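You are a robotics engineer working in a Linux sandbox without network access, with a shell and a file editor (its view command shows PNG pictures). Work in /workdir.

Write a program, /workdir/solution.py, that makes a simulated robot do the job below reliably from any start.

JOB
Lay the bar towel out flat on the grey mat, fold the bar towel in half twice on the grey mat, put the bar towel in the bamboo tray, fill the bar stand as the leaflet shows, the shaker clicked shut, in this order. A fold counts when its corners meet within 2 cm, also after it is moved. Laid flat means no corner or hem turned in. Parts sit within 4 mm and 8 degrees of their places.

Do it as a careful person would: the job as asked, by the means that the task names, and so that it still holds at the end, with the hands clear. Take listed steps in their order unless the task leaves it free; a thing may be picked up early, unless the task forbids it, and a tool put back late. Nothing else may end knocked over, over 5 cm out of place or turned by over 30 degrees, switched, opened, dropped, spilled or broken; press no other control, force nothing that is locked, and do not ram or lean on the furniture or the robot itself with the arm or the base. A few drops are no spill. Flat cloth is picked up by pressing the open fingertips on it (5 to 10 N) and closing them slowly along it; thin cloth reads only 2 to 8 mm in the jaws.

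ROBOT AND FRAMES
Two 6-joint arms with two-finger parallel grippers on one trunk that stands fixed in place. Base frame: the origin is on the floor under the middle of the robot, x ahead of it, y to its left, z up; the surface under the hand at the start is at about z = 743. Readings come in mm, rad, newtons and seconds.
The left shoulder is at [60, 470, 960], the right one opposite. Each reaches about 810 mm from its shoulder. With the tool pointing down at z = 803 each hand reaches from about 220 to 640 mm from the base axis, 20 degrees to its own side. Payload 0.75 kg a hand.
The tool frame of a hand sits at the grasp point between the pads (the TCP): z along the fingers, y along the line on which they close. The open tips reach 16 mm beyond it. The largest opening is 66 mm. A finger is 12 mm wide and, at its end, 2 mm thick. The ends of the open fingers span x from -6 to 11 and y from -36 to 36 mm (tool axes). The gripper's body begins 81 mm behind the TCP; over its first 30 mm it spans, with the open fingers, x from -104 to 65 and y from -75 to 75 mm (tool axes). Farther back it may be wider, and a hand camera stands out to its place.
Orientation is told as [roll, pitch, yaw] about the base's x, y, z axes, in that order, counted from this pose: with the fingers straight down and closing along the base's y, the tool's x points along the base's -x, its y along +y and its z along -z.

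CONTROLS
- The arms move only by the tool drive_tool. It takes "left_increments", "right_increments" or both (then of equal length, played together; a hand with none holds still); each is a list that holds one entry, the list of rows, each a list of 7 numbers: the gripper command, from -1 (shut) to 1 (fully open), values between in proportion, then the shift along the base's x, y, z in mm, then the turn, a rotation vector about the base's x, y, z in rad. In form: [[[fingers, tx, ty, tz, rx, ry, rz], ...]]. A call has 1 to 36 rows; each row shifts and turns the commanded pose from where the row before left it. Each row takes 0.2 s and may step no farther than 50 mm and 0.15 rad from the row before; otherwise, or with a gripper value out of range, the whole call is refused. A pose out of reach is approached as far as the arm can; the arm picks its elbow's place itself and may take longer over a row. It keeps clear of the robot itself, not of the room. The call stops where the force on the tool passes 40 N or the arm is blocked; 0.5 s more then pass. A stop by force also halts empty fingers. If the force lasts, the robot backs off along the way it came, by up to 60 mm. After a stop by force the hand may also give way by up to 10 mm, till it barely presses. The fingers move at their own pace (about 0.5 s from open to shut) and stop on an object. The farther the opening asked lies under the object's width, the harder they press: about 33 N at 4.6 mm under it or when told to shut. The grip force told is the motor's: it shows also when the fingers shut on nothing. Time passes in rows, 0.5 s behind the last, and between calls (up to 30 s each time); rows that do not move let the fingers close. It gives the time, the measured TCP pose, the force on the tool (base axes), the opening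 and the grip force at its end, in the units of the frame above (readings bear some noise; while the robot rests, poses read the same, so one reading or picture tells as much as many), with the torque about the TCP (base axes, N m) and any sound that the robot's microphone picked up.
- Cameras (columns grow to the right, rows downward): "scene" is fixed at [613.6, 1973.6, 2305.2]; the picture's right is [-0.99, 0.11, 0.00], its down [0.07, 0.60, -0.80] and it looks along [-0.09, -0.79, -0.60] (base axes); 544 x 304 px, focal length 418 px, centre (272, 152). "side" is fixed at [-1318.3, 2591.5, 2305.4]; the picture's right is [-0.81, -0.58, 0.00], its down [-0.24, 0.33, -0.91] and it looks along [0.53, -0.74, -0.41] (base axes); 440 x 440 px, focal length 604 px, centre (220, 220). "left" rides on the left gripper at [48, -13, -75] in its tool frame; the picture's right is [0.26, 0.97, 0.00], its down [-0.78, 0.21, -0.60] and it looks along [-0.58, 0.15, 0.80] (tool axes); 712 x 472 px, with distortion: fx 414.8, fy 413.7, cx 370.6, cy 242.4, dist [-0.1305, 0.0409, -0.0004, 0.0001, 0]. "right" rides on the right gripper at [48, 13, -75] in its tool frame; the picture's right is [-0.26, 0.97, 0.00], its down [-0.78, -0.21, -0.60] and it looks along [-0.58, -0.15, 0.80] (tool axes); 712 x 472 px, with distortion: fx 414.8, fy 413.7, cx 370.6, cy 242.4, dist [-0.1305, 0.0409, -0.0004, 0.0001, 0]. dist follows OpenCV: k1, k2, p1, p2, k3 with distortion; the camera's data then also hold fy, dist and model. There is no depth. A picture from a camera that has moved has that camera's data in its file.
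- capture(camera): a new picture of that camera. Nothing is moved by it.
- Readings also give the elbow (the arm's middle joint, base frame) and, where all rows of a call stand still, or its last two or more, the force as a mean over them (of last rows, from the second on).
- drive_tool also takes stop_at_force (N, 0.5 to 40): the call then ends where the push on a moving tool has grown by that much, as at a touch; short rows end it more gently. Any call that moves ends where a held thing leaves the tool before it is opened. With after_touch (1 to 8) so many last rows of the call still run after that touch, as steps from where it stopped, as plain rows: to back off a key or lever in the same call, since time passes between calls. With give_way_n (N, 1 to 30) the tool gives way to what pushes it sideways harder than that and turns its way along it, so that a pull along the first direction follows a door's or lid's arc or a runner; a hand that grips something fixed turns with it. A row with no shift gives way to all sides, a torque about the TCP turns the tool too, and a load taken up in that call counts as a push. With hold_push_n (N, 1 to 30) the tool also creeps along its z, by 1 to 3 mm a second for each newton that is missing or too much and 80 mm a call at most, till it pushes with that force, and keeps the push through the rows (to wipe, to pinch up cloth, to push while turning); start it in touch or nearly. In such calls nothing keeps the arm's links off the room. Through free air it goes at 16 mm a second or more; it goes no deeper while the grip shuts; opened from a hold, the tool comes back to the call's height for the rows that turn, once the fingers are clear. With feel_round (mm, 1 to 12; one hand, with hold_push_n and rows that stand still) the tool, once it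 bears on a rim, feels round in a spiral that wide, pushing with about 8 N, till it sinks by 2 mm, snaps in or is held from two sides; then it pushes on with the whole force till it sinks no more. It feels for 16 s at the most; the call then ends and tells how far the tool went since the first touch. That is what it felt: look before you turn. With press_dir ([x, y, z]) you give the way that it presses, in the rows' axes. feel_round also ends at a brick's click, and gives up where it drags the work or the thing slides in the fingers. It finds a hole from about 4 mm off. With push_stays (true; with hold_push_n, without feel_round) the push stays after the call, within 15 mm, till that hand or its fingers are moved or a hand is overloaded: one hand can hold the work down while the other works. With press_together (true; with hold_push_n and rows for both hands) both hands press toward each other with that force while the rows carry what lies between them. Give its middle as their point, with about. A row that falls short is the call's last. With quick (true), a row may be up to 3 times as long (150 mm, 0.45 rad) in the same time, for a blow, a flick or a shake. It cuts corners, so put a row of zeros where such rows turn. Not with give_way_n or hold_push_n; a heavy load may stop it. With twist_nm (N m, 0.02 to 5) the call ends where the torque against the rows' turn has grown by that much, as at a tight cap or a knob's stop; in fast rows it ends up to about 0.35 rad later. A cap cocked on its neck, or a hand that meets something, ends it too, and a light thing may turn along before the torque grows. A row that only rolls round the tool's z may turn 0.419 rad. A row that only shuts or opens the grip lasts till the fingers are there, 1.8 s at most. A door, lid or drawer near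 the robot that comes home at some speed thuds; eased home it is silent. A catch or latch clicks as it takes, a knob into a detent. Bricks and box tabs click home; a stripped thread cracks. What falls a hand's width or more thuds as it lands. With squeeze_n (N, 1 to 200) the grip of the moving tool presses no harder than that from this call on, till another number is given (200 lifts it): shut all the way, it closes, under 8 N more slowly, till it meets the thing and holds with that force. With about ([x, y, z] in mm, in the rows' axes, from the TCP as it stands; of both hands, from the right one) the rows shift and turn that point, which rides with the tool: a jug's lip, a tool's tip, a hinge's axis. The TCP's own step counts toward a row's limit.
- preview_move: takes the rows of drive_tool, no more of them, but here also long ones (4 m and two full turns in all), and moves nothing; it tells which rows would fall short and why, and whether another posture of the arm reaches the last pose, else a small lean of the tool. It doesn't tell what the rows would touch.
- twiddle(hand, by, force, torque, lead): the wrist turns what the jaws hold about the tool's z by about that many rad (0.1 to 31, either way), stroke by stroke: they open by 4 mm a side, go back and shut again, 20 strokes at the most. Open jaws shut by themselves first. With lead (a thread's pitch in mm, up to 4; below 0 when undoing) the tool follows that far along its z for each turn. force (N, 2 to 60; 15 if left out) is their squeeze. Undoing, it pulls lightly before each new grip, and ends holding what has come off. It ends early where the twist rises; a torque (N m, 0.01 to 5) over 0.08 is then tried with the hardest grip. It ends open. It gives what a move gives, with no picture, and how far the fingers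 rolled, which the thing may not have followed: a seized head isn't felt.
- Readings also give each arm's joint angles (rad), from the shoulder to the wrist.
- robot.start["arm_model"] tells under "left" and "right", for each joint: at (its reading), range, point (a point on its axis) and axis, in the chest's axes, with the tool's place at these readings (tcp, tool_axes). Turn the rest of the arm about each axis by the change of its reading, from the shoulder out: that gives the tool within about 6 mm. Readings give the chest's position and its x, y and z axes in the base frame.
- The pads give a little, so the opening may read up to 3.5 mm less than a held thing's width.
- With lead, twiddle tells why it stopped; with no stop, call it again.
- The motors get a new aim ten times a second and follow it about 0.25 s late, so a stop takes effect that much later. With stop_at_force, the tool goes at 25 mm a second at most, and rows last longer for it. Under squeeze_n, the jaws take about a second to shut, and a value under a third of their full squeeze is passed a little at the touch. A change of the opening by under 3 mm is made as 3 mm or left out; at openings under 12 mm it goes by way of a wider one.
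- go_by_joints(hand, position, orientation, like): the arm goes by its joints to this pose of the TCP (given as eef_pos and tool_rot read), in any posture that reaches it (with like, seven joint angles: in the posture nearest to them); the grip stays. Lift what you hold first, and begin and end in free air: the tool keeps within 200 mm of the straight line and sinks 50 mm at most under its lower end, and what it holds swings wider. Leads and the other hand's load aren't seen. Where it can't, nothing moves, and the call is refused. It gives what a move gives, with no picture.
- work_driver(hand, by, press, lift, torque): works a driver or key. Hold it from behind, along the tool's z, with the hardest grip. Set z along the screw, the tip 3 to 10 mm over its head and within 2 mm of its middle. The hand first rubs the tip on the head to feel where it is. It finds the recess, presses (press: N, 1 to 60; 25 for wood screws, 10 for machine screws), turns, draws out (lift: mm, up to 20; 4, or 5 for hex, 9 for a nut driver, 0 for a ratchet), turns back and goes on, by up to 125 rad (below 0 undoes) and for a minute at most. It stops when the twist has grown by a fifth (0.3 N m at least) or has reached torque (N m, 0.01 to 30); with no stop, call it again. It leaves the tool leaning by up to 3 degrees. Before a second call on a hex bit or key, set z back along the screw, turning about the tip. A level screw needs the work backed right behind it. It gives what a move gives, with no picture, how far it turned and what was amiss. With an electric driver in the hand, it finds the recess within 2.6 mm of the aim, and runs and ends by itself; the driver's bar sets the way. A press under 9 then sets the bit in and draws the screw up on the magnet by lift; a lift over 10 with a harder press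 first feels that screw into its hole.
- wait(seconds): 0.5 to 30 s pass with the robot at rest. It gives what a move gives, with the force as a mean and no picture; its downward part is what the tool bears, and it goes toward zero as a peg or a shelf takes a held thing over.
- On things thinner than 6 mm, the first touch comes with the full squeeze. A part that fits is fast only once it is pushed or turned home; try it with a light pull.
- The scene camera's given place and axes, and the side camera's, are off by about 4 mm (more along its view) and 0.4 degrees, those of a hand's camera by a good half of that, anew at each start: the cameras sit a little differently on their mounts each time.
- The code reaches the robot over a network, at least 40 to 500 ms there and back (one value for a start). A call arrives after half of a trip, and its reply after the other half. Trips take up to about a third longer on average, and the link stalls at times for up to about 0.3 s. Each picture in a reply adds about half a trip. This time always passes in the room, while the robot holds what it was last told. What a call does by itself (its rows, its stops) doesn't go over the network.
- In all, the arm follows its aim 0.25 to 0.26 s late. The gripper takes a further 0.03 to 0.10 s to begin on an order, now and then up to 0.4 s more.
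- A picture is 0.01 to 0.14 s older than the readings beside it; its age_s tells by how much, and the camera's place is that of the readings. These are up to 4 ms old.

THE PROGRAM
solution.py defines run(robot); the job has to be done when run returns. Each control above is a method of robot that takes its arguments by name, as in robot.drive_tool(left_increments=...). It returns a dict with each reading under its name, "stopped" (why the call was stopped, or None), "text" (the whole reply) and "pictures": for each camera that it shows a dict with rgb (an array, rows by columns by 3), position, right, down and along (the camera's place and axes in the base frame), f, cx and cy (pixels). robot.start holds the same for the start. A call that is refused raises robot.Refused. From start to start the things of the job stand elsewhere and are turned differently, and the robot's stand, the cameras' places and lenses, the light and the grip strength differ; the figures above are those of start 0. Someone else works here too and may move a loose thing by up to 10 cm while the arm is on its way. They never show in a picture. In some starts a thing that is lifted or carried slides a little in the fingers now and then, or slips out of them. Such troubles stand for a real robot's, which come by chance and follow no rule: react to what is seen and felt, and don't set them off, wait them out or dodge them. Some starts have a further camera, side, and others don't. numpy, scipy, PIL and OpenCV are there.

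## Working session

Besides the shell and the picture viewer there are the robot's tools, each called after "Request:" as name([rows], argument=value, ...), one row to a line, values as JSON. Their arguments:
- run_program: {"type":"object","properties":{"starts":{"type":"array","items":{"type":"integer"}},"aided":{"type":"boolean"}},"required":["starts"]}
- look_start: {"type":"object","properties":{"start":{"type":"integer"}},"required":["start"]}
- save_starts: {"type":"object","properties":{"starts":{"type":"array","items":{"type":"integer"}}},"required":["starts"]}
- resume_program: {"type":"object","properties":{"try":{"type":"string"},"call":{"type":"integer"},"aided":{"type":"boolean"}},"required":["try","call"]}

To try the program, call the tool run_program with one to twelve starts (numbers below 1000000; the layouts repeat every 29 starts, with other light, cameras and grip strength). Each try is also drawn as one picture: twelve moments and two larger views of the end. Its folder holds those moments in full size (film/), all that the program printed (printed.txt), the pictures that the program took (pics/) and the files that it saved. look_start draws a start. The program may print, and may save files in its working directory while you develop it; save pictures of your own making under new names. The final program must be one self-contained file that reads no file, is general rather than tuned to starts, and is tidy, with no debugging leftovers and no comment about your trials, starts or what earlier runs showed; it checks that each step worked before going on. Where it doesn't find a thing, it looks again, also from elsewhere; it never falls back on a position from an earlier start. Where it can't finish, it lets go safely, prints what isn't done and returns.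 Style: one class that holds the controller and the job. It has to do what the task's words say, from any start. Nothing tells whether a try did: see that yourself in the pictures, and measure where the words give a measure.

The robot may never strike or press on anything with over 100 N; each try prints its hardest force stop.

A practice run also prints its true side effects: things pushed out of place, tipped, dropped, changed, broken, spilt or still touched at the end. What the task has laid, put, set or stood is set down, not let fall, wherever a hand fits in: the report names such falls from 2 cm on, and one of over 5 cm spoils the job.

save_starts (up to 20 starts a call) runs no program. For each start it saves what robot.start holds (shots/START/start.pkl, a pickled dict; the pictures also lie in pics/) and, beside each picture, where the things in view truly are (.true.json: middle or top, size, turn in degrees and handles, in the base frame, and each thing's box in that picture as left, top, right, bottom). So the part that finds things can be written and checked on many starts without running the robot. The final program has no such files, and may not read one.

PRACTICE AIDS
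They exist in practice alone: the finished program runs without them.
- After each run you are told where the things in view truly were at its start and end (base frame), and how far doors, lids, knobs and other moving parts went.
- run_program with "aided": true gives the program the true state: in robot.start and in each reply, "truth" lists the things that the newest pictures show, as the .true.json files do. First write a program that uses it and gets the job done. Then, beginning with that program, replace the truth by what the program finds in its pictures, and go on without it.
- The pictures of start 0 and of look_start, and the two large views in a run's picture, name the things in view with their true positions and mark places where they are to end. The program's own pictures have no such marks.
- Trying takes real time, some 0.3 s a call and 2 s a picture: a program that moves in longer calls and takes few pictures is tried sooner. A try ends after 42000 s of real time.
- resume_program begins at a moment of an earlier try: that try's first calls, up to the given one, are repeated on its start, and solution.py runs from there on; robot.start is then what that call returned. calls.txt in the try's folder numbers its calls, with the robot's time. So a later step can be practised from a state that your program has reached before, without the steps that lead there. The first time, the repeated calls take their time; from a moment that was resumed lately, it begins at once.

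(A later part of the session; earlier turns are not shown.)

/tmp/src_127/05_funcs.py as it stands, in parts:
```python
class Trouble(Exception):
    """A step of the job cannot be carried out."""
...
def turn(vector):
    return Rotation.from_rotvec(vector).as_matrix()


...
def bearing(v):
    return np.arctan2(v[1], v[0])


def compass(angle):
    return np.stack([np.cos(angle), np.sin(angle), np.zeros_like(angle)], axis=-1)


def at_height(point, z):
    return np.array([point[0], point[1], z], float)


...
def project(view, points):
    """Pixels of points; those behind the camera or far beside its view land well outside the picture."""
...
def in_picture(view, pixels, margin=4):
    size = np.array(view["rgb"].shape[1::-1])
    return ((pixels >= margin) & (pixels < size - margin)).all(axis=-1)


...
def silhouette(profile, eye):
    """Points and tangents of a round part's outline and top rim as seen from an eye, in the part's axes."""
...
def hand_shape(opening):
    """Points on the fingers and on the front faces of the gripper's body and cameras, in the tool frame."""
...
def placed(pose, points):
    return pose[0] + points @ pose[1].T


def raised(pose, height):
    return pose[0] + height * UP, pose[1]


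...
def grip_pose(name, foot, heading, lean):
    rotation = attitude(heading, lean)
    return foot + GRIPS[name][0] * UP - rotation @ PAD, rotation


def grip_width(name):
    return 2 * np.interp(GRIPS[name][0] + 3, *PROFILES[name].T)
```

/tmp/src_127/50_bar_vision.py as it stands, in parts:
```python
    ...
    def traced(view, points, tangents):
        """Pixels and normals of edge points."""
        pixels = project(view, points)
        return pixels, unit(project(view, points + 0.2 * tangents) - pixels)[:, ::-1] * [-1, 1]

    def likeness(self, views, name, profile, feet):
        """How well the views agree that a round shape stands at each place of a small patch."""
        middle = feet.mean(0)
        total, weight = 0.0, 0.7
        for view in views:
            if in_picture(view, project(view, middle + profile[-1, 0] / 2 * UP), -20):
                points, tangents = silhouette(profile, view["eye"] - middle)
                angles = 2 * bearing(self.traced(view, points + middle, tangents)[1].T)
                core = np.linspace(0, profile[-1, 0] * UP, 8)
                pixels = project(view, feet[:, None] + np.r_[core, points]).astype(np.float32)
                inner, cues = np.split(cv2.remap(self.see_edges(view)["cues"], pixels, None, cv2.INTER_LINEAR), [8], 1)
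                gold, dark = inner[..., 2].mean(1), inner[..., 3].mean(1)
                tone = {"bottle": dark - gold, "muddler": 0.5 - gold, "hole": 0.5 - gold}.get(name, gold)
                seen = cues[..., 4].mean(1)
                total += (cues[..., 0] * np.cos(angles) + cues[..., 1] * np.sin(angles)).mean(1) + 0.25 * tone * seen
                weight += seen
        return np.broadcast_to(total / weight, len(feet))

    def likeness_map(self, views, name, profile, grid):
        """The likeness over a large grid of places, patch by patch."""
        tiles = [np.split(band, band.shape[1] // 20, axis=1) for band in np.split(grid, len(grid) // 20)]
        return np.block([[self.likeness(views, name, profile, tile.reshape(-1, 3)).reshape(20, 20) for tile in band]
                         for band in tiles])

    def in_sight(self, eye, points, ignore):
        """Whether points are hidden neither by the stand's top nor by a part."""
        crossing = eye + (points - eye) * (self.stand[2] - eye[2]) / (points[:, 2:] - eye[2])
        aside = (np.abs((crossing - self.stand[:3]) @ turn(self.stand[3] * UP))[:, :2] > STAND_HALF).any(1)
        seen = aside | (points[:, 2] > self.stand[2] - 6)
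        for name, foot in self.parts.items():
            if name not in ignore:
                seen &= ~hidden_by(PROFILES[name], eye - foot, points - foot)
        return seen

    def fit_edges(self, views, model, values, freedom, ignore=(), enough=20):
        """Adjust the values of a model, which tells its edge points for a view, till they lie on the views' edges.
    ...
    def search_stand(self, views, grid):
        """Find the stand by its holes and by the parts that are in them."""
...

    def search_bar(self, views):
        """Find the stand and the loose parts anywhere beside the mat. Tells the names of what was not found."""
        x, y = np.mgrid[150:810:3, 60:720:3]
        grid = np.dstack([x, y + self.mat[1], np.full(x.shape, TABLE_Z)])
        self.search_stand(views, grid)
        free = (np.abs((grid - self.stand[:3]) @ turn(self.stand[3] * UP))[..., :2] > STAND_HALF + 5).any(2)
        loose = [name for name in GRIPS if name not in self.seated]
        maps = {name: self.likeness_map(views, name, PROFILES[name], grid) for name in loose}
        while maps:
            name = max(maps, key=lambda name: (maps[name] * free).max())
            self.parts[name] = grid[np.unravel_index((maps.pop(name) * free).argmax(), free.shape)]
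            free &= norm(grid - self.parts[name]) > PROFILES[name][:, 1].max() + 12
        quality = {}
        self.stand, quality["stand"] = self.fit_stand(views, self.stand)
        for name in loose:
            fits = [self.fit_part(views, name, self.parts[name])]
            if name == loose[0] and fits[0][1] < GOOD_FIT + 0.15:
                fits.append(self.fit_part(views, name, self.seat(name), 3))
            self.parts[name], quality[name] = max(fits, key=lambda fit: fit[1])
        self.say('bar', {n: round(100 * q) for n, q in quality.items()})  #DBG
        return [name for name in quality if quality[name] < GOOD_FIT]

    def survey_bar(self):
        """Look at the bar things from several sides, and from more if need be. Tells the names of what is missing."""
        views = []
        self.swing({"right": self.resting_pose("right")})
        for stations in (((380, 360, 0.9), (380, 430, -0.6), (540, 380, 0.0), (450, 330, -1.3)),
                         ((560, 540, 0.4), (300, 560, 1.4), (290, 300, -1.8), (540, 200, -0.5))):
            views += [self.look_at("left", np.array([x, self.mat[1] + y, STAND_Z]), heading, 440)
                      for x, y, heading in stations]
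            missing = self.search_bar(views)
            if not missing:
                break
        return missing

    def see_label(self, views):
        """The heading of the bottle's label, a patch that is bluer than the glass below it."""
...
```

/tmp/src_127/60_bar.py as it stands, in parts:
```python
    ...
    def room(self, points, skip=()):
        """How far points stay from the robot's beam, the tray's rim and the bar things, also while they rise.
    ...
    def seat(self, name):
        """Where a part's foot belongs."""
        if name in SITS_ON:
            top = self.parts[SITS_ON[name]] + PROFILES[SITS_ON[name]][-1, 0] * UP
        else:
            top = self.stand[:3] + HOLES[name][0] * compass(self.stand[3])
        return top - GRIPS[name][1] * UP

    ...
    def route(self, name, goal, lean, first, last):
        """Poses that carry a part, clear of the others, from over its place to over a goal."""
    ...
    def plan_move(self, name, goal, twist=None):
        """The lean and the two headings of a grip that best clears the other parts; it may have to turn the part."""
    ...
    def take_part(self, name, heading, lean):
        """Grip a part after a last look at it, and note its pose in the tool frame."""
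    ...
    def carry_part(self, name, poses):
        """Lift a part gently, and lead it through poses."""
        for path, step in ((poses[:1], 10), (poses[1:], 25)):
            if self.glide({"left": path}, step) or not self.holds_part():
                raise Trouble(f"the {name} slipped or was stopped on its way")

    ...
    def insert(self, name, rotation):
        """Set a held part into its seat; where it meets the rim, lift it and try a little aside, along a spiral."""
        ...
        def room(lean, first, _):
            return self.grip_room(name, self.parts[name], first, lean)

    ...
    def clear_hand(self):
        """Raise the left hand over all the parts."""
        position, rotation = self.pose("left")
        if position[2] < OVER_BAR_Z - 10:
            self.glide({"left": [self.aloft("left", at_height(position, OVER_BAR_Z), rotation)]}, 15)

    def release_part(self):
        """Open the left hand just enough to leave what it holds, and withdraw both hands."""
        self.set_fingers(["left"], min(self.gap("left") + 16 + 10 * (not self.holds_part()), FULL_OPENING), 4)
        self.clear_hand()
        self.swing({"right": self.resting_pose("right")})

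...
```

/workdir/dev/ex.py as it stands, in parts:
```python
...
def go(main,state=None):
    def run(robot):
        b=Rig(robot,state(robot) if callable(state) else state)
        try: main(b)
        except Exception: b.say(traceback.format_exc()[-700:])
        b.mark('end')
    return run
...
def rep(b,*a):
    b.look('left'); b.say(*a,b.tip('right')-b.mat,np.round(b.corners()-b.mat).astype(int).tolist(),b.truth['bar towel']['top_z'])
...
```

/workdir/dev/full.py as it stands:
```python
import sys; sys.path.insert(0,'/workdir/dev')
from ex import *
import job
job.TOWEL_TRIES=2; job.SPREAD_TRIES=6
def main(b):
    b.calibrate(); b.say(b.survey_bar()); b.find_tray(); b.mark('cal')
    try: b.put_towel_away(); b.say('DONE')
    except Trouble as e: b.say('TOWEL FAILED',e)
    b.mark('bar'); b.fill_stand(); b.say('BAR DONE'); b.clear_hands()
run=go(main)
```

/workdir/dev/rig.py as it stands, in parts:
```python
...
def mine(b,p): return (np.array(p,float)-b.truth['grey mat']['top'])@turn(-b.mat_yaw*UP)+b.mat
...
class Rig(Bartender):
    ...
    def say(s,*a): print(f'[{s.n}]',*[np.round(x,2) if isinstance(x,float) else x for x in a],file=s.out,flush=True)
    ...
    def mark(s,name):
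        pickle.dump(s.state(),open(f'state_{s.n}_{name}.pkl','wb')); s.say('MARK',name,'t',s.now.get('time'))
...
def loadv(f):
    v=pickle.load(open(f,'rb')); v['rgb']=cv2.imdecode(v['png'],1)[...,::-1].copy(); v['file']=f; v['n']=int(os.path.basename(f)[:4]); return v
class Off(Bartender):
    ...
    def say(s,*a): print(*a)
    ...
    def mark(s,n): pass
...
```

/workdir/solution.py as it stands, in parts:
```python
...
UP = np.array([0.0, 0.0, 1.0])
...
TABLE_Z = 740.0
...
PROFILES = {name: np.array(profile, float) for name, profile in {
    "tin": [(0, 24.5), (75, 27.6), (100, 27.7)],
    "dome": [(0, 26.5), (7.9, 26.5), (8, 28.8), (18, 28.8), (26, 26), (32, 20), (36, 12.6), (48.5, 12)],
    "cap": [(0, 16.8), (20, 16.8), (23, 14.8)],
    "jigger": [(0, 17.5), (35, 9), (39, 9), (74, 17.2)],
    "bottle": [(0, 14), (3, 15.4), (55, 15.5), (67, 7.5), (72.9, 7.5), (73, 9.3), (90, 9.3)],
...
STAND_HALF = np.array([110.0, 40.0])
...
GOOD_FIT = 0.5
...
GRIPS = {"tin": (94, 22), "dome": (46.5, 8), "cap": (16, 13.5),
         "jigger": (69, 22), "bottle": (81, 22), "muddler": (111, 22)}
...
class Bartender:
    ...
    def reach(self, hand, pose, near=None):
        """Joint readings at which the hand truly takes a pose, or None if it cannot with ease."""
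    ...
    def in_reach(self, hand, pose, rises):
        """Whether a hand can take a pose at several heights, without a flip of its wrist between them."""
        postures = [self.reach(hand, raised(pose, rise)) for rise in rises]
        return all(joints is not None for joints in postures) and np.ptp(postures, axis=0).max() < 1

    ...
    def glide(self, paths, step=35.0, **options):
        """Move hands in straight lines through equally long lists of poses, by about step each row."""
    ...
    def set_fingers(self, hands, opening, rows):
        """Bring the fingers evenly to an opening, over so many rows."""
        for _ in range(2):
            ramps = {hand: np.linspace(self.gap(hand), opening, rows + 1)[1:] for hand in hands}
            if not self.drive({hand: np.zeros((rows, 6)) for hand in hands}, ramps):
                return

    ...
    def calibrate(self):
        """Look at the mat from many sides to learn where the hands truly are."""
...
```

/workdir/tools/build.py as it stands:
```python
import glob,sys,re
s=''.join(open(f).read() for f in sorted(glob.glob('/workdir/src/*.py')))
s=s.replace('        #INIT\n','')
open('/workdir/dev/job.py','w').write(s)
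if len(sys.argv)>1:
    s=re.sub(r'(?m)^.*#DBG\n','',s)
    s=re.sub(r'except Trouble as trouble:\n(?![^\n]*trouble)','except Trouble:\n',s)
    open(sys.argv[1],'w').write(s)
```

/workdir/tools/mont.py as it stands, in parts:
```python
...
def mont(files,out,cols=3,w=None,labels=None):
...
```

View /workdir/view/a.jpg

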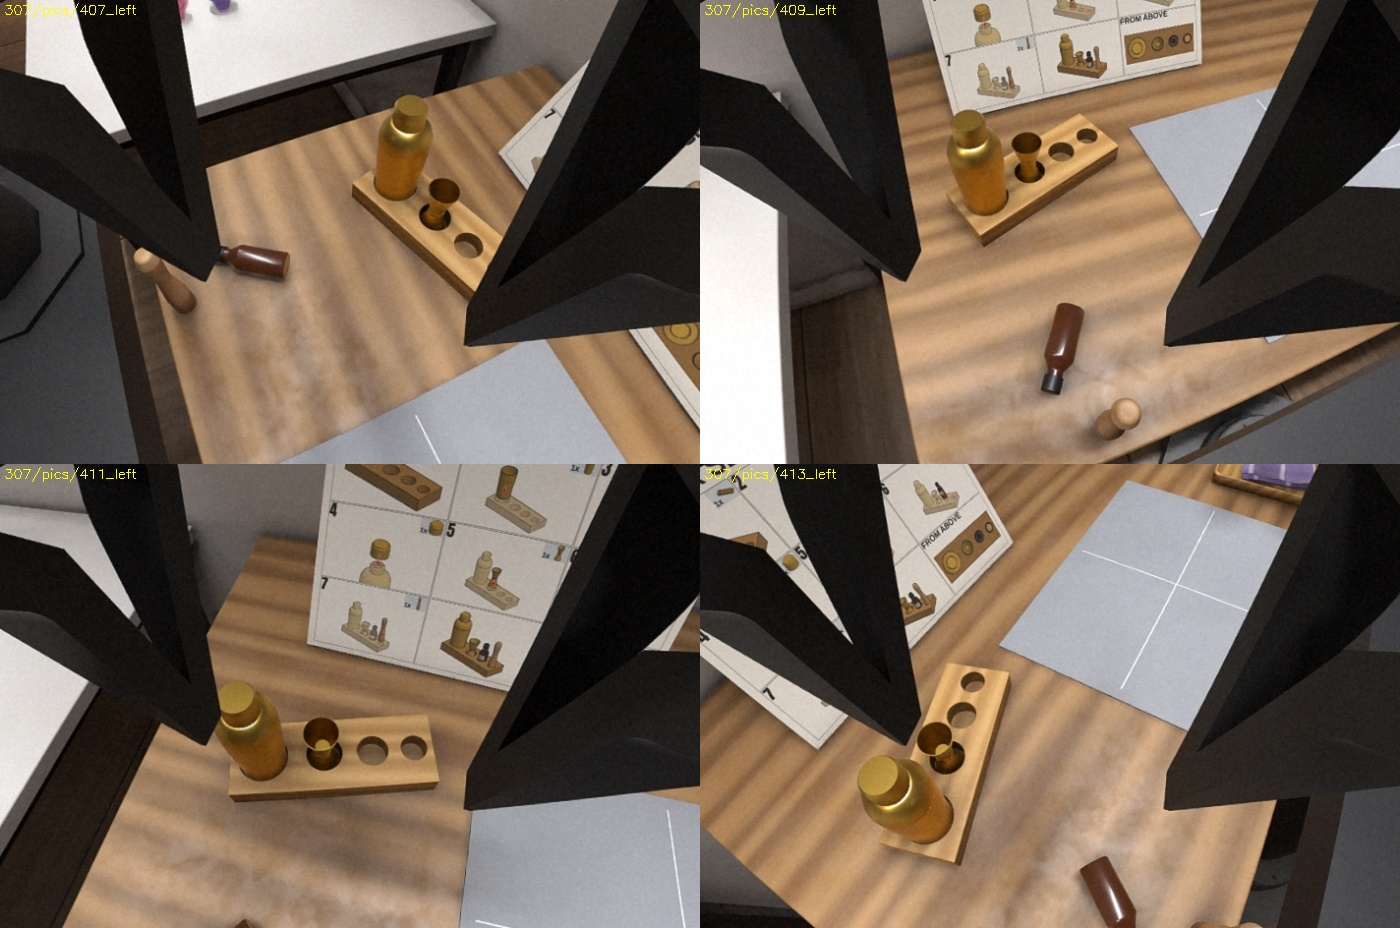

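```bash
cd /workdir; cp -r src /tmp/src_128; cp -r src src_128; cat tools/ed.py; cat dev/drybar.py; cat dev/dry.py | head -60; cat tools/replay.py; grep -n "def look_at" -A22 src/*.py; grep -n "def resting_pose" -A6 src/*.py; grep -n "survey_bar" src/*.py dev/*.py | grep -v job.py
```

```text
class F:
    def __init__(s,p): s.p='/workdir/src/'+p; s.s=open(s.p).read()
    def rep(s,a,b,new):
        i=s.s.index(a); j=s.s.index(b,i+1) if b else len(s.s); s.s=s.s[:i]+new+s.s[j:]; return s.save()
    def sub(s,a,new):
        assert a in s.s,a
        s.s=s.s.replace(a,new); return s.save()
    def save(s): open(s.p,'w').write(s.s); return s
from dry import *
class DryBar(Dry):
    """kinematic dry run of the bar job"""
    def __init__(s,L,seed=0):
        super().__init__('/workdir/runs/124_start267/state_64_cal.pkl',L['mat'])
        r=np.random.default_rng(seed)
        s.error={h:r.normal(size=15)*ARM_ERROR*0.6 for h in HANDS}
        s.q={h:s.reach(h,s.resting_pose(h)) for h in HANDS}
        s.parts={n:at_height(L[n],740) for n in PROFILES}; s.stand=np.r_[L['stand'][:2],770,L['stand'][2]]; s.label=L['label']
        s.tray=None; s.seated=[]; s.cur=None; s.inhand=False; s.floor=None; s.now['text']=''; s.worst=(99,''); s.log=[]; s.r=r; s.jump=0
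    def look(s,h): return {'eye':np.zeros(3)}
    def check_part(s,n,v): pass
    def fit_stand(s,v,st): return st.copy(),1
    def fit_part(s,v,n,f,rise=0): return f,1
    def fit_held(s,n,v): pass
    def see_label(s,v): return s.label
    def off(s,*a): return ''
    def foot(s,n): return s.parts[n]
    def tr(s,n): return {'yaw':0,'centre':[0,0,0]}
    def gap(s,h): return max(s.opening[h],grip_width(s.cur)) if h=='left' and s.opening[h]>0 and s.cur else s.opening[h]
    def force(s,h): return np.array([0,0,10.0*(s.floor is not None and placed(s.pose('left'),s.floor[0])[2]<s.floor[1])])
    def lower(s,point,target,gate,least):
        s.floor=(point,target[2]+1) if least<0 else None
        try: return super().lower(point,target,gate,least)
        finally: s.floor=None
    def press(s,p,f): s.clicks+=1
    def plan_move(s,n,g,t=None):
        s.cur=n; p=super().plan_move(n,g,t); s.plan=p; return p
    def stand_part(s,n,*a): s.log.append('aside '+n); super().stand_part(n,*a)
    def follow(s,tracks,**o):
        for h,t in tracks.items():
            d=np.abs(np.diff(np.r_[[s.q[h]],t],axis=0)).max()
            if d>0.45: s.jump=max(s.jump,d); s.log.append(f'jump {s.cur} {d:.2f} {sys._getframe(2).f_code.co_name}')
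            if s.cur:
                H=hand_shape(s.gap(h))
                for q in t:
                    P=s.true_pose(h,q); pts=placed(P,H)
                    r=s.room(pts,['tin','dome','cap'] if s.cur in SITS_ON else [s.cur])
                    if r<s.worst[0]: s.worst=(round(r),f'{s.cur} {h[0]} {sys._getframe(2).f_code.co_name} beam {np.maximum(pts[:,0]-BEAM_X,pts[:,2]-BEAM_Z).min():.0f}')
            s.q[h]=t[-1]+s.r.normal(size=6)*0.001
def real_layouts():
    sys.path.insert(0,'/workdir/tools'); from lay import layouts
    o={}
    for k,T in layouts().items():
        if all(n in T for n in list(PROFILES)+['stand','mat']):
            o[k]={n:T[n]['centre'][:2] for n in PROFILES}; o[k].update(mat=T['mat']['top'][:2],stand=[*T['stand']['centre'][:2],np.radians(T['stand']['yaw'])],label=np.radians(T['bottle']['yaw']-90))
    return o
def random_layout(seed):
    r=np.random.default_rng(seed)
    mat=[[456,-30],[456,-30],[456,20],[406,-30],[406,20],[406,-80],[356,-30],[356,20],[356,-80],[456,-80]][r.integers(10 if seed<1000 else 3)]
    while 1:
        st=np.r_[mat[0]+r.uniform(50,190),mat[1]+r.uniform(265,460),r.uniform(-np.pi,np.pi)]
        c=np.array([[1,1,0],[1,-1,0],[-1,1,0],[-1,-1,0]])*[110,40,0]@turn(-st[2]*UP)+[st[0]-mat[0],st[1]-mat[1],0]
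        if c[:,0].max()<255 and c[:,1].min()>215 and (seed<1000 or norm(st[:2]-74.7*compass(st[2])[:2]-[60,470])>590): break
    L={'mat':mat,'stand':st,'label':r.uniform(-np.pi,np.pi)}
    box={'tin':(-150,190,290,535),'dome':(-150,175,250,540),'cap':(-170,165,240,525),'jigger':(-200,-45,210,560),'bottle':(-170,115,250,540),'muddler':(-185,20,310,480)}
    for n,(a,b,c,d) in box.items():
        while 1:
            p=np.array([mat[0]+r.uniform(a,b),mat[1]+r.uniform(c,d)]); R=PROFILES[n][:,1].max()
            l=np.abs((np.r_[p-st[:2],0]@turn(st[2]*UP))[:2])-STAND_HALF
            if p[0]>200 and l.max()>R+22 and all(norm(p-L[m])>R+PROFILES[m][:,1].max()+26 for m in PROFILES if m in L): break
        L[n]=p
    return L
def trial(L,seed=0):
    b=DryBar(L,seed); o=[]
    for n in GRIPS:
        try: b.move_part(n)
        except Trouble as e:
            fr=[f.name for f in traceback.extract_tb(e.__traceback__)][1:]
            o.append(f"FAIL {n} {e} {'>'.join(fr[1:])} plan {np.round(getattr(b,'plan',[0]),2).tolist()} q {b.q['left'].round(2).tolist()}"); b.parts[n]=b.seat(n); b.seated.append(n); b.opening['left']=66
            b.q={h:b.reach(h,b.resting_pose(h)) for h in HANDS}
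    return o,b
if __name__=='__main__':
    Ls=real_layouts() if sys.argv[1]=='real' else {k:random_layout(k) for k in range(int(sys.argv[1]),int(sys.argv[2]))}
    for k,L in Ls.items():
        if sys.argv[1]=='real' and len(sys.argv)>2 and str(k) not in sys.argv[2].split(','): continue
        o,b=trial(L,k)
        if o or b.log or b.worst[0]<6: print(k,L['mat'],b.worst,b.log,*o,sep=' ',flush=True)
from rig import *
class Dry(Off):
    def __init__(s,f='/workdir/runs/018_start0',mat=None):
        super().__init__(f); s.inset={}; s.stand=None; s.parts={}; s.now=dict(s.now,stopped=None); s.dice=np.random.default_rng(0)
        if mat: s.mat=at_height(mat,743)
        s.q={h:s.reach(h,s.resting_pose(h)) for h in HANDS}; s.rows=0
    def joints(s,h): return s.q[h]
    def gap(s,h): return max(3,s.opening[h])
    def force(s,h): return np.zeros(3)
    def say(s,*a): pass
    def follow(s,tracks,**o):
        for h,t in tracks.items():
            d=np.abs(np.diff(np.r_[[s.q[h]],t],axis=0)).max()
            if d>0.45: print('jump',h,round(d,2),s.pose(h)[0])
            s.q[h]=t[-1]
        s.rows+=len(t)
    def drive(s,steps,openings=None,**o):
        for h,t in steps.items():
            p,R=s.pose(h); q=s.reach(h,(p+t[:,:3].sum(0),R),s.q[h])
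            if q is None: print('edge',h,p+t[:,:3].sum(0))
            else: s.q[h]=q
            if openings and h in openings: s.opening[h]=np.broadcast_to(openings[h],len(t))[-1]
MATS=([456,-30],[456,20],[406,-80],[406,20])
# replay.py FILE RUN_startS.. : run a built solution against a recorded dev run; reports the first differing call
import os; os.environ['OMP_NUM_THREADS']='1'; os.environ['OPENBLAS_NUM_THREADS']='1'
import sys,pickle,glob,json,cv2,numpy as np,importlib.util
cv2.setNumThreads(1)
sp=importlib.util.spec_from_file_location('sol',sys.argv[1]); sol=importlib.util.module_from_spec(sp); sp.loader.exec_module(sol)
class Stop(BaseException): pass
def pic(f): return dict({k:np.array(v) if isinstance(v,list) else v for k,v in json.load(open(f[:-4]+'.json')).items()},rgb=cv2.imread(f)[...,::-1].copy())
class R:
    class Refused(Exception): pass
    def __init__(s,d):
        f=open(d+'/calls.pkl','rb'); s.C=[]
        while True:
            try: s.C.append(pickle.load(f))
            except EOFError: break
        s.P=[p for p in sorted(glob.glob(d+'/pics/*.png'),key=lambda p:int(os.path.basename(p).split('_')[0])) if '/000_' not in p]
        s.P=list(zip(sorted(int(f[:4]) for f in os.listdir(d+'/v')),s.P))
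        s.start=dict(s.C.pop(0)[3],pictures={h:pic(f'{d}/pics/000_{h}.png') for h in('left','right')},text=''); s.worst=0; s.n=0
    def capture(s,camera):
        n,p=s.P.pop(0)
        if camera not in p or s.C and n>s.C[0][0]: raise Stop(f'camera differs {p}')
        return {'pictures':{camera:pic(p)}}
    def drive_tool(s,**k):
        if not s.C: raise Stop('more calls than recorded')
        n,_,K,o=s.C.pop(0); s.P=[p for p in s.P if p[0]>n]
        if set(k)!=set(K) or any(np.shape(k[a])!=np.shape(K[a]) for a in k): raise Stop(f'call {n} differs in form')
        e=max(np.abs(np.array(k[a],float)-K[a]).max() for a in k); s.worst=max(s.worst,e)
        if e>0.3: raise Stop(f'call {n} differs by {e:.2f}')
        return dict(o,text='')
for d in sys.argv[2:]:
    r=R('/workdir/runs/'+d)
    try: sol.run(r); print(d,'same to the end; left',len(r.C),'worst',round(r.worst,4))
    except Stop as e: print(d,e,'worst',round(r.worst,4))
src/30_cloth_vision.py:4:    def look_at(self, hand, target, heading, distance=450.0):
src/30_cloth_vision.py-5-        """A picture of a place, as steeply from above as the arm allows, between its open fingers."""
src/30_cloth_vision.py-6-        for lean in np.arange(-0.1, 0.95, 0.1):
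src/30_cloth_vision.py-7-            pose = self.viewing_pose(hand, target, attitude(heading, lean), distance)
src/30_cloth_vision.py-8-            if self.reach(hand, pose) is not None:
src/30_cloth_vision.py-9-                break
src/30_cloth_vision.py-10-        self.opening[hand] = FULL_OPENING
src/30_cloth_vision.py-11-        self.swing({hand: pose})
src/30_cloth_vision.py-12-        return self.look(hand)
src/30_cloth_vision.py-13-
src/30_cloth_vision.py-14-    def see_towel(self, view):
src/30_cloth_vision.py-15-        """Add to a view what it shows of the towel on the table: its patch of the chart and its outline's corners."""
src/30_cloth_vision.py-16-        seen = view["seen"] = chart(view, ~self.finger_shadow[view["hand"]], CLOTH_Z) > 0.99
src/30_cloth_vision.py-17-        view["tint"] = np.minimum(chart(view, magenta(view["rgb"]), CLOTH_Z), 0.5)
src/30_cloth_vision.py-18-        least = np.interp(chart(view, view["rgb"][..., 1], CLOTH_Z), [140, 210], [0.33, 0.2])
src/30_cloth_vision.py-19-        purple = grow(grow((view["tint"] > least) & seen, -1), 1)
src/30_cloth_vision.py-20-        towel = view["towel"] = ndimage.binary_fill_holes(largest_patch(grow(grow(purple, 9), -9)))
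src/30_cloth_vision.py-21-        view.update(middle=None, corners=[])
src/30_cloth_vision.py-22-        if towel.sum() > 1500:
src/30_cloth_vision.py-23-            view["middle"] = chart_points(np.argwhere(towel), CLOTH_Z).mean(0)
src/30_cloth_vision.py-24-            view["outline"] = outline(towel, CLOTH_Z)
src/30_cloth_vision.py-25-            view["free"] = on_chart(grow(seen, -4), view["outline"]) > 0.5
src/30_cloth_vision.py-26-            view["corners"] = list(self.outline_corners(view))
src/20_calib.py:147:    def resting_pose(self, hand):
src/20_calib.py-148-        return np.array([330.0, SIDE[hand] * 330.0, 1010.0]), attitude(-SIDE[hand] * 0.7, 0.1)
src/20_calib.py-149-
src/20_calib.py-150-    def calibrate(self):
src/20_calib.py-151-        """Look at the mat from many sides to learn where the hands truly are."""
src/20_calib.py-152-        for y, lean in ((170, -0.1), (260, 0.2), (130, -0.3)):
src/20_calib.py-153-            self.swing({hand: (np.array([340.0, SIDE[hand] * y, 1010.0]), attitude(-SIDE[hand] * 0.9, lean))
src/50_bar_vision.py:191:    def survey_bar(self):
src/60_bar.py:316:            missing = self.survey_bar()
src/90_main.py:17:            self.survey_bar()
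dev/bench.py:6:    b.calibrate(); b.say(b.survey_bar()); b.find_tray(); b.mark('cal')
dev/full.py:6:    b.calibrate(); b.say(b.survey_bar()); b.find_tray(); b.mark('cal')
dev/lays.py:10:    b.calibrate(); b.say(b.survey_bar()); b.find_tray(); b.mark('cal')
dev/towel.py:6:    b.calibrate(); b.say(b.survey_bar()); b.find_tray(); b.mark('cal')
dev/twice.py:6:    b.calibrate(); b.say(b.survey_bar()); b.find_tray(); b.mark('cal')
```

```bash
cd /workdir; python3 - <<'E'
import sys; sys.path.insert(0,'tools'); from ed import F
F('05_funcs.py').sub('''def grip_width(name):''','''def lying_pose(name, middle, heading):
    """The pose of a part that lies on the table, with its top toward a heading."""
    foot = at_height(middle, TABLE_Z + PROFILES[name][:, 1].max()) - PROFILES[name][-1, 0] / 2 * compass(heading)
    return foot, turn(heading * UP) @ turn([0, np.pi / 2, 0])


def grip_width(name):''')
f=F('50_bar_vision.py')
f.rep('    def likeness(self','                pixels = project(view, feet[:, None]','''    def likeness(self, views, name, profile, feet, rotation):
        """How well the views agree that a round shape has its foot at each place of a small patch."""
        middle, core = feet.mean(0), np.linspace(0, profile[-1, 0] * rotation[:, 2], 8)
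        total, weight = 0.0, 0.7
        for view in views:
            if in_picture(view, project(view, middle + core[-1] / 2), -20):
                points, tangents = silhouette(profile, (view["eye"] - middle) @ rotation) @ rotation.T
                angles = 2 * bearing(self.traced(view, points + middle, tangents)[1].T)
''')
f.rep('    def likeness_map(','    def in_sight(','''    def likeness_map(self, views, name, profile, grid, rotation=np.eye(3)):
        """The likeness over a large grid of places, patch by patch."""
        tiles = [np.split(band, band.shape[1] // 20, axis=1) for band in np.split(grid, len(grid) // 20)]
        return np.block([[self.likeness(views, name, profile, tile.reshape(-1, 3), rotation).reshape(20, 20)
                          for tile in band] for band in tiles])

''')
f.sub('''    def search_bar(self, views):
        """Find the stand and the loose parts anywhere beside the mat. Tells the names of what was not found."""
        x, y = np.mgrid[150:810:3, 60:720:3]
        grid = np.dstack([x, y + self.mat[1], np.full(x.shape, TABLE_Z)])
        self.search_stand(views, grid)
        free = (np.abs((grid - self.stand[:3]) @ turn(self.stand[3] * UP))[..., :2] > STAND_HALF + 5).any(2)
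''','''    def bar_grid(self):
        x, y = np.mgrid[150:810:3, 60:720:3]
        return np.dstack([x, y + self.mat[1], np.full(x.shape, TABLE_Z)])

    def beside_stand(self, points):
        return (np.abs((points - self.stand[:3]) @ turn(self.stand[3] * UP))[..., :2] > STAND_HALF + 5).any(-1)

    def search_bar(self, views):
        """Find the stand and the upright parts anywhere beside the mat. Tells the names of what was not found."""
        grid = self.bar_grid()
        self.search_stand(views, grid)
        free = self.beside_stand(grid)
''')
f.sub('''        """Look at the bar things from several sides, and from more if need be. Tells the names of what is missing."""''',
'''        """Look at the bar things from several sides, and from more if need be. Tells the views and what is missing."""''')
f.sub('''                break
        return missing
''','''                break
        return views, missing

    def fit_fallen(self, views, name, place):
        """The exact x, y and heading of a part that lies on its side, and how well it fits there."""
        def model(view, place):
            foot, rotation = lying_pose(name, place, place[2])
            return (*silhouette(PROFILES[name], (view["eye"] - foot) @ rotation),
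                    lambda place, points: placed(lying_pose(name, place, place[2]), points))

        return self.fit_edges(views, model, place, [20, 20, 0.3], [name])

    def search_fallen(self, views, name):
        """Find a part that lies on its side. Tells x and y of its middle, and its heading."""
        grid, guesses = self.bar_grid(), []
        for heading in np.radians(np.arange(0, 360, 6)):
            foot, rotation = lying_pose(name, (0, 0), heading)
            likeness = self.likeness_map(views, name, PROFILES[name], grid + foot - TABLE_Z * UP, rotation)
            best = np.unravel_index((likeness * self.beside_stand(grid)).argmax(), likeness.shape)
            guesses.append((likeness[best], *grid[best][:2], heading))
        place, quality = max((self.fit_fallen(views, name, guess[1:]) for guess in sorted(guesses)[-6:]),
                             key=lambda fit: fit[1])
        self.say('fallen', name, place * [1, 1, 57.3], quality, np.round(np.array(sorted(guesses)[-6:]) * [100, 1, 1, 57.3]).astype(int).tolist())  #DBG
        if quality < GOOD_FIT:
            raise Trouble(f"the {name} cannot be found")
        return place
''')
E
sed -i 's/b.say(b.survey_bar())/b.say(b.survey_bar()[1])/' dev/bench.py dev/full.py dev/lays.py dev/towel.py dev/twice.py
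sed -i 's/            missing = self.survey_bar()/            views, missing = self.survey_bar()/' src/60_bar.py
cat > dev/topple.py <<'E'
import sys; sys.path.insert(0,'/workdir/dev')
from ex import *
def topple(b,name,r):
    L=PROFILES[name][-1,0]
    for _ in range(300):
        place=at_height(b.parts[name]+r.uniform(0,0.8)*(b.seat(name)-b.parts[name])+r.normal(size=3)*40,TABLE_Z)
        way=compass(r.uniform(0,6.28))
        if place[0]<260 or (place+L*way)[0]<230 or b.room(np.linspace(place-30*way,place+L*way,9),[name])<PROFILES[name][:,1].max()+15: continue
        try: lean,first,last=b.plan_move(name,place)
        except Trouble: continue
        T=turn((1.0 if name in('cap','dome') else 0.7)*np.cross(UP,way)); p,R=grip_pose(name,place,last,lean)
        pose=(place+(PROFILES[name][0,1]*0.8+8)*UP+T@(p-place),T@R)
        q=b.reach('left',pose)
        if b.in_reach('left',pose,(0,50,100)) and q[4]>0.3 and b.room(placed(pose,hand_shape(66)),[name])>15 and placed(pose,hand_shape(66))[:,2].min()>TABLE_Z+4 and abs(q[5]-b.reach('left',(p,R))[5])<1.5: break
    else: return b.say('no topple')
    b.take_part(name,first,lean); b.carry_part(name,b.route(name,place,lean,first,last))
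    b.glide({'left':[raised(pose,70),pose]},20); b.set_fingers(['left'],66,2); b.clear_hand()
    b.say('TOPPLED',name,place,np.degrees(bearing(way)))
def truth_of(b,name):
    t=b.tr(name); b.say('   T',name,{k:v for k,v in t.items() if k not in('name','box')})
E
cat > dev/top1.py <<'E'
import sys; sys.path.insert(0,'/workdir/dev')
from topple import *
def main(b):
    b.calibrate(); b.survey_bar(); b.mark('cal'); r=np.random.default_rng(b.start_no)
    for name in ['muddler','bottle','jigger','tin']+(['cap','dome'] if b.start_no%2 else []):
        try: topple(b,name,r)
        except Trouble as e: b.say('T',e); b.release_part()
    b.mark('down'); b.say(b.survey_bar()[1]); b.mark('seen')
    for n in GRIPS: truth_of(b,n)
run=go(main)
E
python3 tools/build.py; cp dev/top1.py solution.py
```

```text
(no output)
```

Request:
run_program(starts=[0,1,2,3], aided=true)

```text
start 0: the program ran to its end; ended at 306 s after 143 calls; force stops 0; side effects: bs muddler on the floor; picture: runs/129_start0/film.png
truly, at the start (base frame, mm): bar towel middle [674.0, -397.0, 763.0], its own corners [[721.0, -451.0, 752.0], [776.0, -385.0, 743.0], [745.0, -347.0, 758.0], [612.0, -490.0, 741.0]], 19% lying open; grey mat top [456.0, -30.0, 743.0], turned -90.0 degrees; towel tray top [392.0, -413.0, 746.0], turned -86.0 degrees; bamboo bar stand middle [597.0, 416.0, 755.0], turned 65.0 degrees; gold shaker tin middle [389.0, 514.0, 790.0], turned -4.0 degrees; gold jigger middle [357.0, 265.0, 777.0], turned -46.0 degrees; small bitters bottle middle [382.0, 429.0, 785.0], turned 95.0 degrees; wooden muddler middle [327.0, 443.0, 802.0], turned -121.0 degrees; gold strainer dome middle [447.0, 260.0, 764.0], turned -162.0 degrees; gold shaker cap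 middle [418.0, 361.0, 751.0], turned 12.0 degrees
truly, at the end (base frame, mm): bar towel middle [674.0, -397.0, 763.0], its own corners [[721.0, -451.0, 752.0], [776.0, -385.0, 743.0], [745.0, -347.0, 758.0], [612.0, -490.0, 741.0]], 19% lying open; grey mat top [456.0, -30.0, 743.0], turned -90.0 degrees; towel tray top [392.0, -413.0, 746.0], turned -86.0 degrees; bamboo bar stand middle [597.0, 416.0, 755.0], turned 65.0 degrees; gold shaker tin middle [443.0, 541.0, 767.0], turned 42.0 degrees; gold jigger middle [345.0, 190.0, 759.0], turned -22.0 degrees; small bitters bottle middle [499.0, 400.0, 756.0], turned -73.0 degrees; wooden muddler middle [408.0, 689.0, 12.0], turned -109.0 degrees; gold strainer dome middle [447.0, 260.0, 764.0], turned -162.0 degrees; gold shaker cap middle [418.0, 361.0, 751.0], turned 12.0 degrees; bamboo tray middle [392.0, -413.0, 751.0], turned -86.0 degrees

start 1: the program ran to its end; ended at 291 s after 160 calls; force stops 0; side effects: none; picture: runs/129_start1/film.png
truly, at the start (base frame, mm): bar towel middle [650.0, -393.0, 761.0], its own corners [[687.0, -448.0, 741.0], [747.0, -376.0, 745.0], [728.0, -349.0, 749.0], [567.0, -476.0, 741.0]], 19% lying open; grey mat top [456.0, -30.0, 743.0], turned -90.0 degrees; towel tray top [389.0, -443.0, 746.0], turned -94.0 degrees; bamboo bar stand middle [540.0, 317.0, 755.0], turned -4.0 degrees; gold shaker tin middle [551.0, 453.0, 790.0], turned -63.0 degrees; gold jigger middle [271.0, 284.0, 777.0], turned -27.0 degrees; small bitters bottle middle [371.0, 284.0, 785.0], turned 106.0 degrees; wooden muddler middle [351.0, 413.0, 802.0], turned -104.0 degrees; gold strainer dome middle [380.0, 490.0, 764.0], turned -163.0 degrees; gold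 shaker cap middle [298.0, 353.0, 751.0], turned 153.0 degrees; bamboo tray middle [389.0, -443.0, 751.0], turned -94.0 degrees
truly, at the end (base frame, mm): bar towel middle [650.0, -393.0, 761.0], its own corners [[687.0, -448.0, 741.0], [747.0, -376.0, 745.0], [728.0, -349.0, 749.0], [567.0, -476.0, 741.0]], 19% lying open; grey mat top [456.0, -30.0, 743.0], turned -90.0 degrees; towel tray top [389.0, -443.0, 746.0], turned -94.0 degrees; bamboo bar stand middle [540.0, 317.0, 755.0], turned -4.0 degrees; gold shaker tin middle [642.0, 450.0, 767.0], turned 142.0 degrees; gold jigger middle [374.0, 244.0, 757.0], turned -72.0 degrees; small bitters bottle middle [387.0, 188.0, 759.0], turned -10.0 degrees; wooden muddler middle [429.0, 536.0, 752.0], turned -15.0 degrees; gold strainer dome middle [454.0, 437.0, 764.0], turned -103.0 degrees; gold shaker cap middle [298.0, 353.0, 751.0], turned 153.0 degrees; bamboo tray middle [389.0, -443.0, 751.0], turned -94.0 degrees

start 2: the program ran to its end; ended at 266 s after 144 calls; force stops 0; side effects: bs jigger on the floor; picture: runs/129_start2/film.png
truly, at the start (base frame, mm): bar towel middle [650.0, -303.0, 761.0], its own corners [[672.0, -366.0, 741.0], [760.0, -320.0, 753.0], [725.0, -247.0, 741.0], [558.0, -358.0, 741.0]], 18% lying open; grey mat top [456.0, 20.0, 743.0], turned -90.0 degrees; towel tray top [409.0, -406.0, 746.0], turned -90.0 degrees; bamboo bar stand middle [585.0, 359.0, 755.0], turned -103.0 degrees; gold shaker tin middle [473.0, 456.0, 790.0], turned 80.0 degrees; gold jigger middle [283.0, 460.0, 777.0], turned -109.0 degrees; small bitters bottle middle [424.0, 367.0, 785.0], turned -136.0 degrees; wooden muddler middle [399.0, 477.0, 802.0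], turned -111.0 degrees; gold strainer dome middle [332.0, 303.0, 764.0], turned 111.0 degrees; gold shaker cap middle [343.0, 389.0, 751.0], turned 114.0 degrees; bamboo tray middle [409.0, -406.0, 751.0], turned -90.0 degrees
truly, at the end (base frame, mm): bar towel middle [650.0, -303.0, 761.0], its own corners [[672.0, -366.0, 741.0], [760.0, -320.0, 753.0], [725.0, -247.0, 741.0], [558.0, -358.0, 741.0]], 18% lying open; grey mat top [456.0, 20.0, 743.0], turned -90.0 degrees; towel tray top [409.0, -406.0, 746.0], turned -90.0 degrees; bamboo bar stand middle [585.0, 359.0, 755.0], turned -103.0 degrees; gold shaker tin middle [498.0, 525.0, 767.0], turned 14.0 degrees; gold jigger middle [257.0, 164.0, 17.0], turned 34.0 degrees; small bitters bottle middle [464.0, 304.0, 756.0], turned -160.0 degrees; wooden muddler middle [330.0, 503.0, 752.0], turned 31.0 degrees; gold strainer dome middle [332.0, 303.0, 764.0], turned 111.0 degrees; gold shaker cap middle [343.0, 389.0, 751.0], turned 114.0 degrees; bamboo tray middle [409.0, -406.0, 751.0], turned -90.0 degrees

start 3: the program ran to its end; ended at 363 s after 160 calls; force stops 0; side effects: bs tin on the floor; bs jigger on the floor; bs muddler on the floor; picture: runs/129_start3/film.png
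truly, at the start (base frame, mm): bar towel middle [665.0, -371.0, 761.0], its own corners [[697.0, -425.0, 742.0], [770.0, -352.0, 757.0], [742.0, -324.0, 757.0], [605.0, -469.0, 741.0]], 20% lying open; grey mat top [456.0, -30.0, 743.0], turned -90.0 degrees; towel tray top [378.0, -436.0, 746.0], turned -92.0 degrees; bamboo bar stand middle [557.0, 428.0, 755.0], turned -5.0 degrees; gold shaker tin middle [366.0, 462.0, 790.0], turned -98.0 degrees; gold jigger middle [291.0, 447.0, 777.0], turned -27.0 degrees; small bitters bottle middle [355.0, 279.0, 785.0], turned -124.0 degrees; wooden muddler middle [297.0, 386.0, 802.0], turned -73.0 degrees; gold strainer dome middle [438.0, 319.0, 764.0], turned -104.0 degrees; gold shaker cap middle [544.0, 309.0, 751.0], turned 163.0 degrees; bamboo tray middle [378.0, -436.0, 751.0], turned -92.0 degrees
truly, at the end (base frame, mm): bar towel middle [665.0, -371.0, 761.0], its own corners [[697.0, -425.0, 742.0], [770.0, -352.0, 757.0], [742.0, -324.0, 757.0], [605.0, -469.0, 741.0]], 20% lying open; grey mat top [456.0, -30.0, 743.0], turned -90.0 degrees; towel tray top [378.0, -436.0, 746.0], turned -92.0 degrees; bamboo bar stand middle [557.0, 428.0, 755.0], turned -5.0 degrees; gold shaker tin middle [485.0, 579.0, 27.0], turned 19.0 degrees; gold jigger middle [691.0, 1762.0, 17.0], turned 160.0 degrees; small bitters bottle middle [413.0, 267.0, 756.0], turned -163.0 degrees; wooden muddler middle [-118.0, 234.0, 12.0], turned -137.0 degrees; gold strainer dome middle [445.0, 337.0, 764.0], turned -103.0 degrees; gold shaker cap middle [544.0, 309.0, 751.0], turned 163.0 degrees; bamboo tray middle [378.0, -436.0, 751.0], turned -92.0 degrees
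```

```bash
cd /workdir; for s in 0 1 2 3; do grep -E "TOPPLED|no topple| bar | T |^\[[0-9]+\] \[" runs/129_start$s/out.txt | cut -c1-230; echo; done
cat > dev/fv.py <<'E'
from rig import *
sys.path.insert(0,'/workdir/tools'); from mont import mont
ims=[];L=[]
for s in sys.argv[1].split(','):
    d=f'/workdir/runs/129_start{s}'; b=Off(glob.glob(d+'/state_*_seen.pkl')[0])
    V=[loadv(f) for f in sorted(glob.glob(d+'/v/*_left.pkl'))[-8:]]
    missing=b.search_bar(V)
    for n in missing: b.parts.pop(n,None)
    for n in missing:
        t=time.time()
        try:
            p=b.search_fallen(V,n); print('   off',(p-mine(b,b.tr(n)['centre']))[:2],round(time.time()-t))
            for v in V[:4]:
                P=lying_pose(n,p,p[2]); v.setdefault('draw',v['rgb'][...,::-1].copy())
                for x in project(v,placed(P,silhouette(PROFILES[n],(v['eye']-P[0])@P[1])[0])): cv2.circle(v['draw'],tuple(int(round(a)) for a in x),0,(0,255,0))
        except Trouble as e: print('  ',e,b.tr(n)['centre'])
    for v in V[:2]: ims.append(v.get('draw',v['rgb'][...,::-1])[::-1,::-1].copy()); L.append(s)
mont(ims,f'/workdir/view/{sys.argv[2]}.jpg',2,700,L)
E
cd dev; (python3 fv.py 0,1 a > /tmp/fa.txt 2>&1 &  python3 fv.py 2,3 b > /tmp/fb.txt 2>&1; wait); cat /tmp/fa.txt /tmp/fb.txt
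```

```text
< truncated: earlier output is in /tmp/bash_jobs.1000/96638744ee41/stdout >
.6 449.7 740. ] 61.24
[94] TOPPLED bottle [374.9 251.6 740. ] -102.0
[110] TOPPLED jigger [352.7 229.6 740. ] -2.92
[126] TOPPLED tin [494. 461. 740.] 63.77
[126] no topple
[143] TOPPLED dome [458.8 471.6 740. ] 113.05
[152] bar {'stand': 94, 'tin': 29, 'dome': 95, 'cap': 80, 'jigger': 30, 'bottle': 43, 'muddler': 37}
[160] bar {'stand': 94, 'tin': 33, 'dome': 91, 'cap': 78, 'jigger': 32, 'bottle': 62, 'muddler': 49}
[160] ['tin', 'jigger', 'muddler']
[160]    T tin {'centre': [642.0, 450.0, 767.0], 'size': [58.0, 58.0, 100.0], 'yaw': 142.0, 'tilt': 87, 'foot_top_z': [724.0, 810.0]}
[160]    T dome {'centre': [454.0, 437.0, 764.0], 'size': [58.0, 58.0, 49.0], 'yaw': -103.0, 'tilt': 0, 'foot_top_z': [740.0, 789.0]}
[160]    T cap {'centre': [298.0, 353.0, 751.0], 'size': [34.0, 34.0, 23.0], 'yaw': 153.0, 'tilt': 0, 'foot_top_z': [740.0, 763.0]}
[160]    T jigger {'centre': [374.0, 244.0, 757.0], 'size': [36.0, 34.0, 74.0], 'yaw': -72.0, 'tilt': 90, 'foot_top_z': [733.0, 782.0]}
[160]    T bottle {'centre': [387.0, 188.0, 759.0], 'size': [31.0, 31.0, 90.0], 'yaw': -10.0, 'tilt': 86, 'foot_top_z': [734.0, 783.0]}
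[160]    T muddler {'centre': [429.0, 536.0, 752.0], 'size': [26.0, 26.0, 125.0], 'yaw': -15.0, 'tilt': 92, 'foot_top_z': [731.0, 772.0]}

[62] bar {'stand': 94, 'tin': 83, 'dome': 94, 'cap': 84, 'jigger': 88, 'bottle': 89, 'muddler': 81}
[78] TOPPLED muddler [415.7 462.  740. ] 106.73
[94] TOPPLED bottle [445.6 360.4 740. ] -74.39
[110] TOPPLED jigger [262.8 521.4 740. ] 91.73
[127] TOPPLED tin [500.1 464.  740. ] 88.03
[136] bar {'stand': 97, 'tin': 44, 'dome': 93, 'cap': 83, 'jigger': 30, 'bottle': 51, 'muddler': 37}
[144] bar {'stand': 89, 'tin': 27, 'dome': 90, 'cap': 75, 'jigger': 20, 'bottle': 45, 'muddler': 49}
[144] ['tin', 'jigger', 'bottle', 'muddler']
[144]    T tin {'centre': [498.0, 525.0, 767.0], 'size': [58.0, 58.0, 100.0], 'yaw': 14.0, 'tilt': 87, 'foot_top_z': [731.0, 804.0]}
[144]    T dome {'centre': [332.0, 303.0, 764.0], 'size': [58.0, 58.0, 49.0], 'yaw': 111.0, 'tilt': 0, 'foot_top_z': [740.0, 789.0]}
[144]    T cap {'centre': [343.0, 389.0, 751.0], 'size': [34.0, 34.0, 23.0], 'yaw': 114.0, 'tilt': 0, 'foot_top_z': [740.0, 763.0]}
[144]    T jigger {'centre': [257.0, 164.0, 17.0], 'size': [36.0, 34.0, 74.0], 'yaw': 34.0, 'tilt': 90, 'foot_top_z': [-5.0, 40.0]}
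[144]    T bottle {'centre': [464.0, 304.0, 756.0], 'size': [31.0, 31.0, 90.0], 'yaw': -160.0, 'tilt': 90, 'foot_top_z': [736.0, 775.0]}
[144]    T muddler {'centre': [330.0, 503.0, 752.0], 'size': [26.0, 26.0, 125.0], 'yaw': 31.0, 'tilt': 91, 'foot_top_z': [737.0, 768.0]}

[62] bar {'stand': 98, 'tin': 85, 'dome': 97, 'cap': 91, 'jigger': 78, 'bottle': 90, 'muddler': 81}
[78] TOPPLED muddler [309.1 364.6 740. ] -92.33
[95] TOPPLED bottle [325.6 312.8 740. ] -97.12
[111] TOPPLED jigger [410.7 545.2 740. ] 71.74
[127] TOPPLED tin [411.6 553.2 740. ] 109.7
[127] no topple
[140] T the dome slipped or was stopped on its way
[152] bar {'stand': 91, 'tin': 51, 'dome': 94, 'cap': 85, 'jigger': 21, 'bottle': 43, 'muddler': 26}
[160] bar {'stand': 90, 'tin': 31, 'dome': 95, 'cap': 88, 'jigger': 25, 'bottle': 35, 'muddler': 50}
[160] ['tin', 'jigger', 'bottle']
[160]    T tin {'centre': [485.0, 579.0, 27.0], 'size': [58.0, 58.0, 100.0], 'yaw': 19.0, 'tilt': 87, 'foot_top_z': [-10.0, 65.0]}
[160]    T dome {'centre': [445.0, 337.0, 764.0], 'size': [58.0, 58.0, 49.0], 'yaw': -103.0, 'tilt': 0, 'foot_top_z': [740.0, 789.0]}
[160]    T cap {'centre': [544.0, 309.0, 751.0], 'size': [34.0, 34.0, 23.0], 'yaw': 163.0, 'tilt': 0, 'foot_top_z': [740.0, 763.0]}
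[160]    T jigger {'centre': [691.0, 1762.0, 17.0], 'size': [36.0, 34.0, 74.0], 'yaw': 160.0, 'tilt': 90, 'foot_top_z': [-5.0, 40.0]}
[160]    T bottle {'centre': [413.0, 267.0, 756.0], 'size': [31.0, 31.0, 90.0], 'yaw': -163.0, 'tilt': 90, 'foot_top_z': [739.0, 772.0]}
[160]    T muddler {'centre': [-118.0, 234.0, 12.0], 'size': [26.0, 26.0, 125.0], 'yaw': -137.0, 'tilt': 91, 'foot_top_z': [-4.0, 29.0]}
Still running in the background as job /tmp/bash_jobs.1000/96638744ee41 (pid 17299).
```

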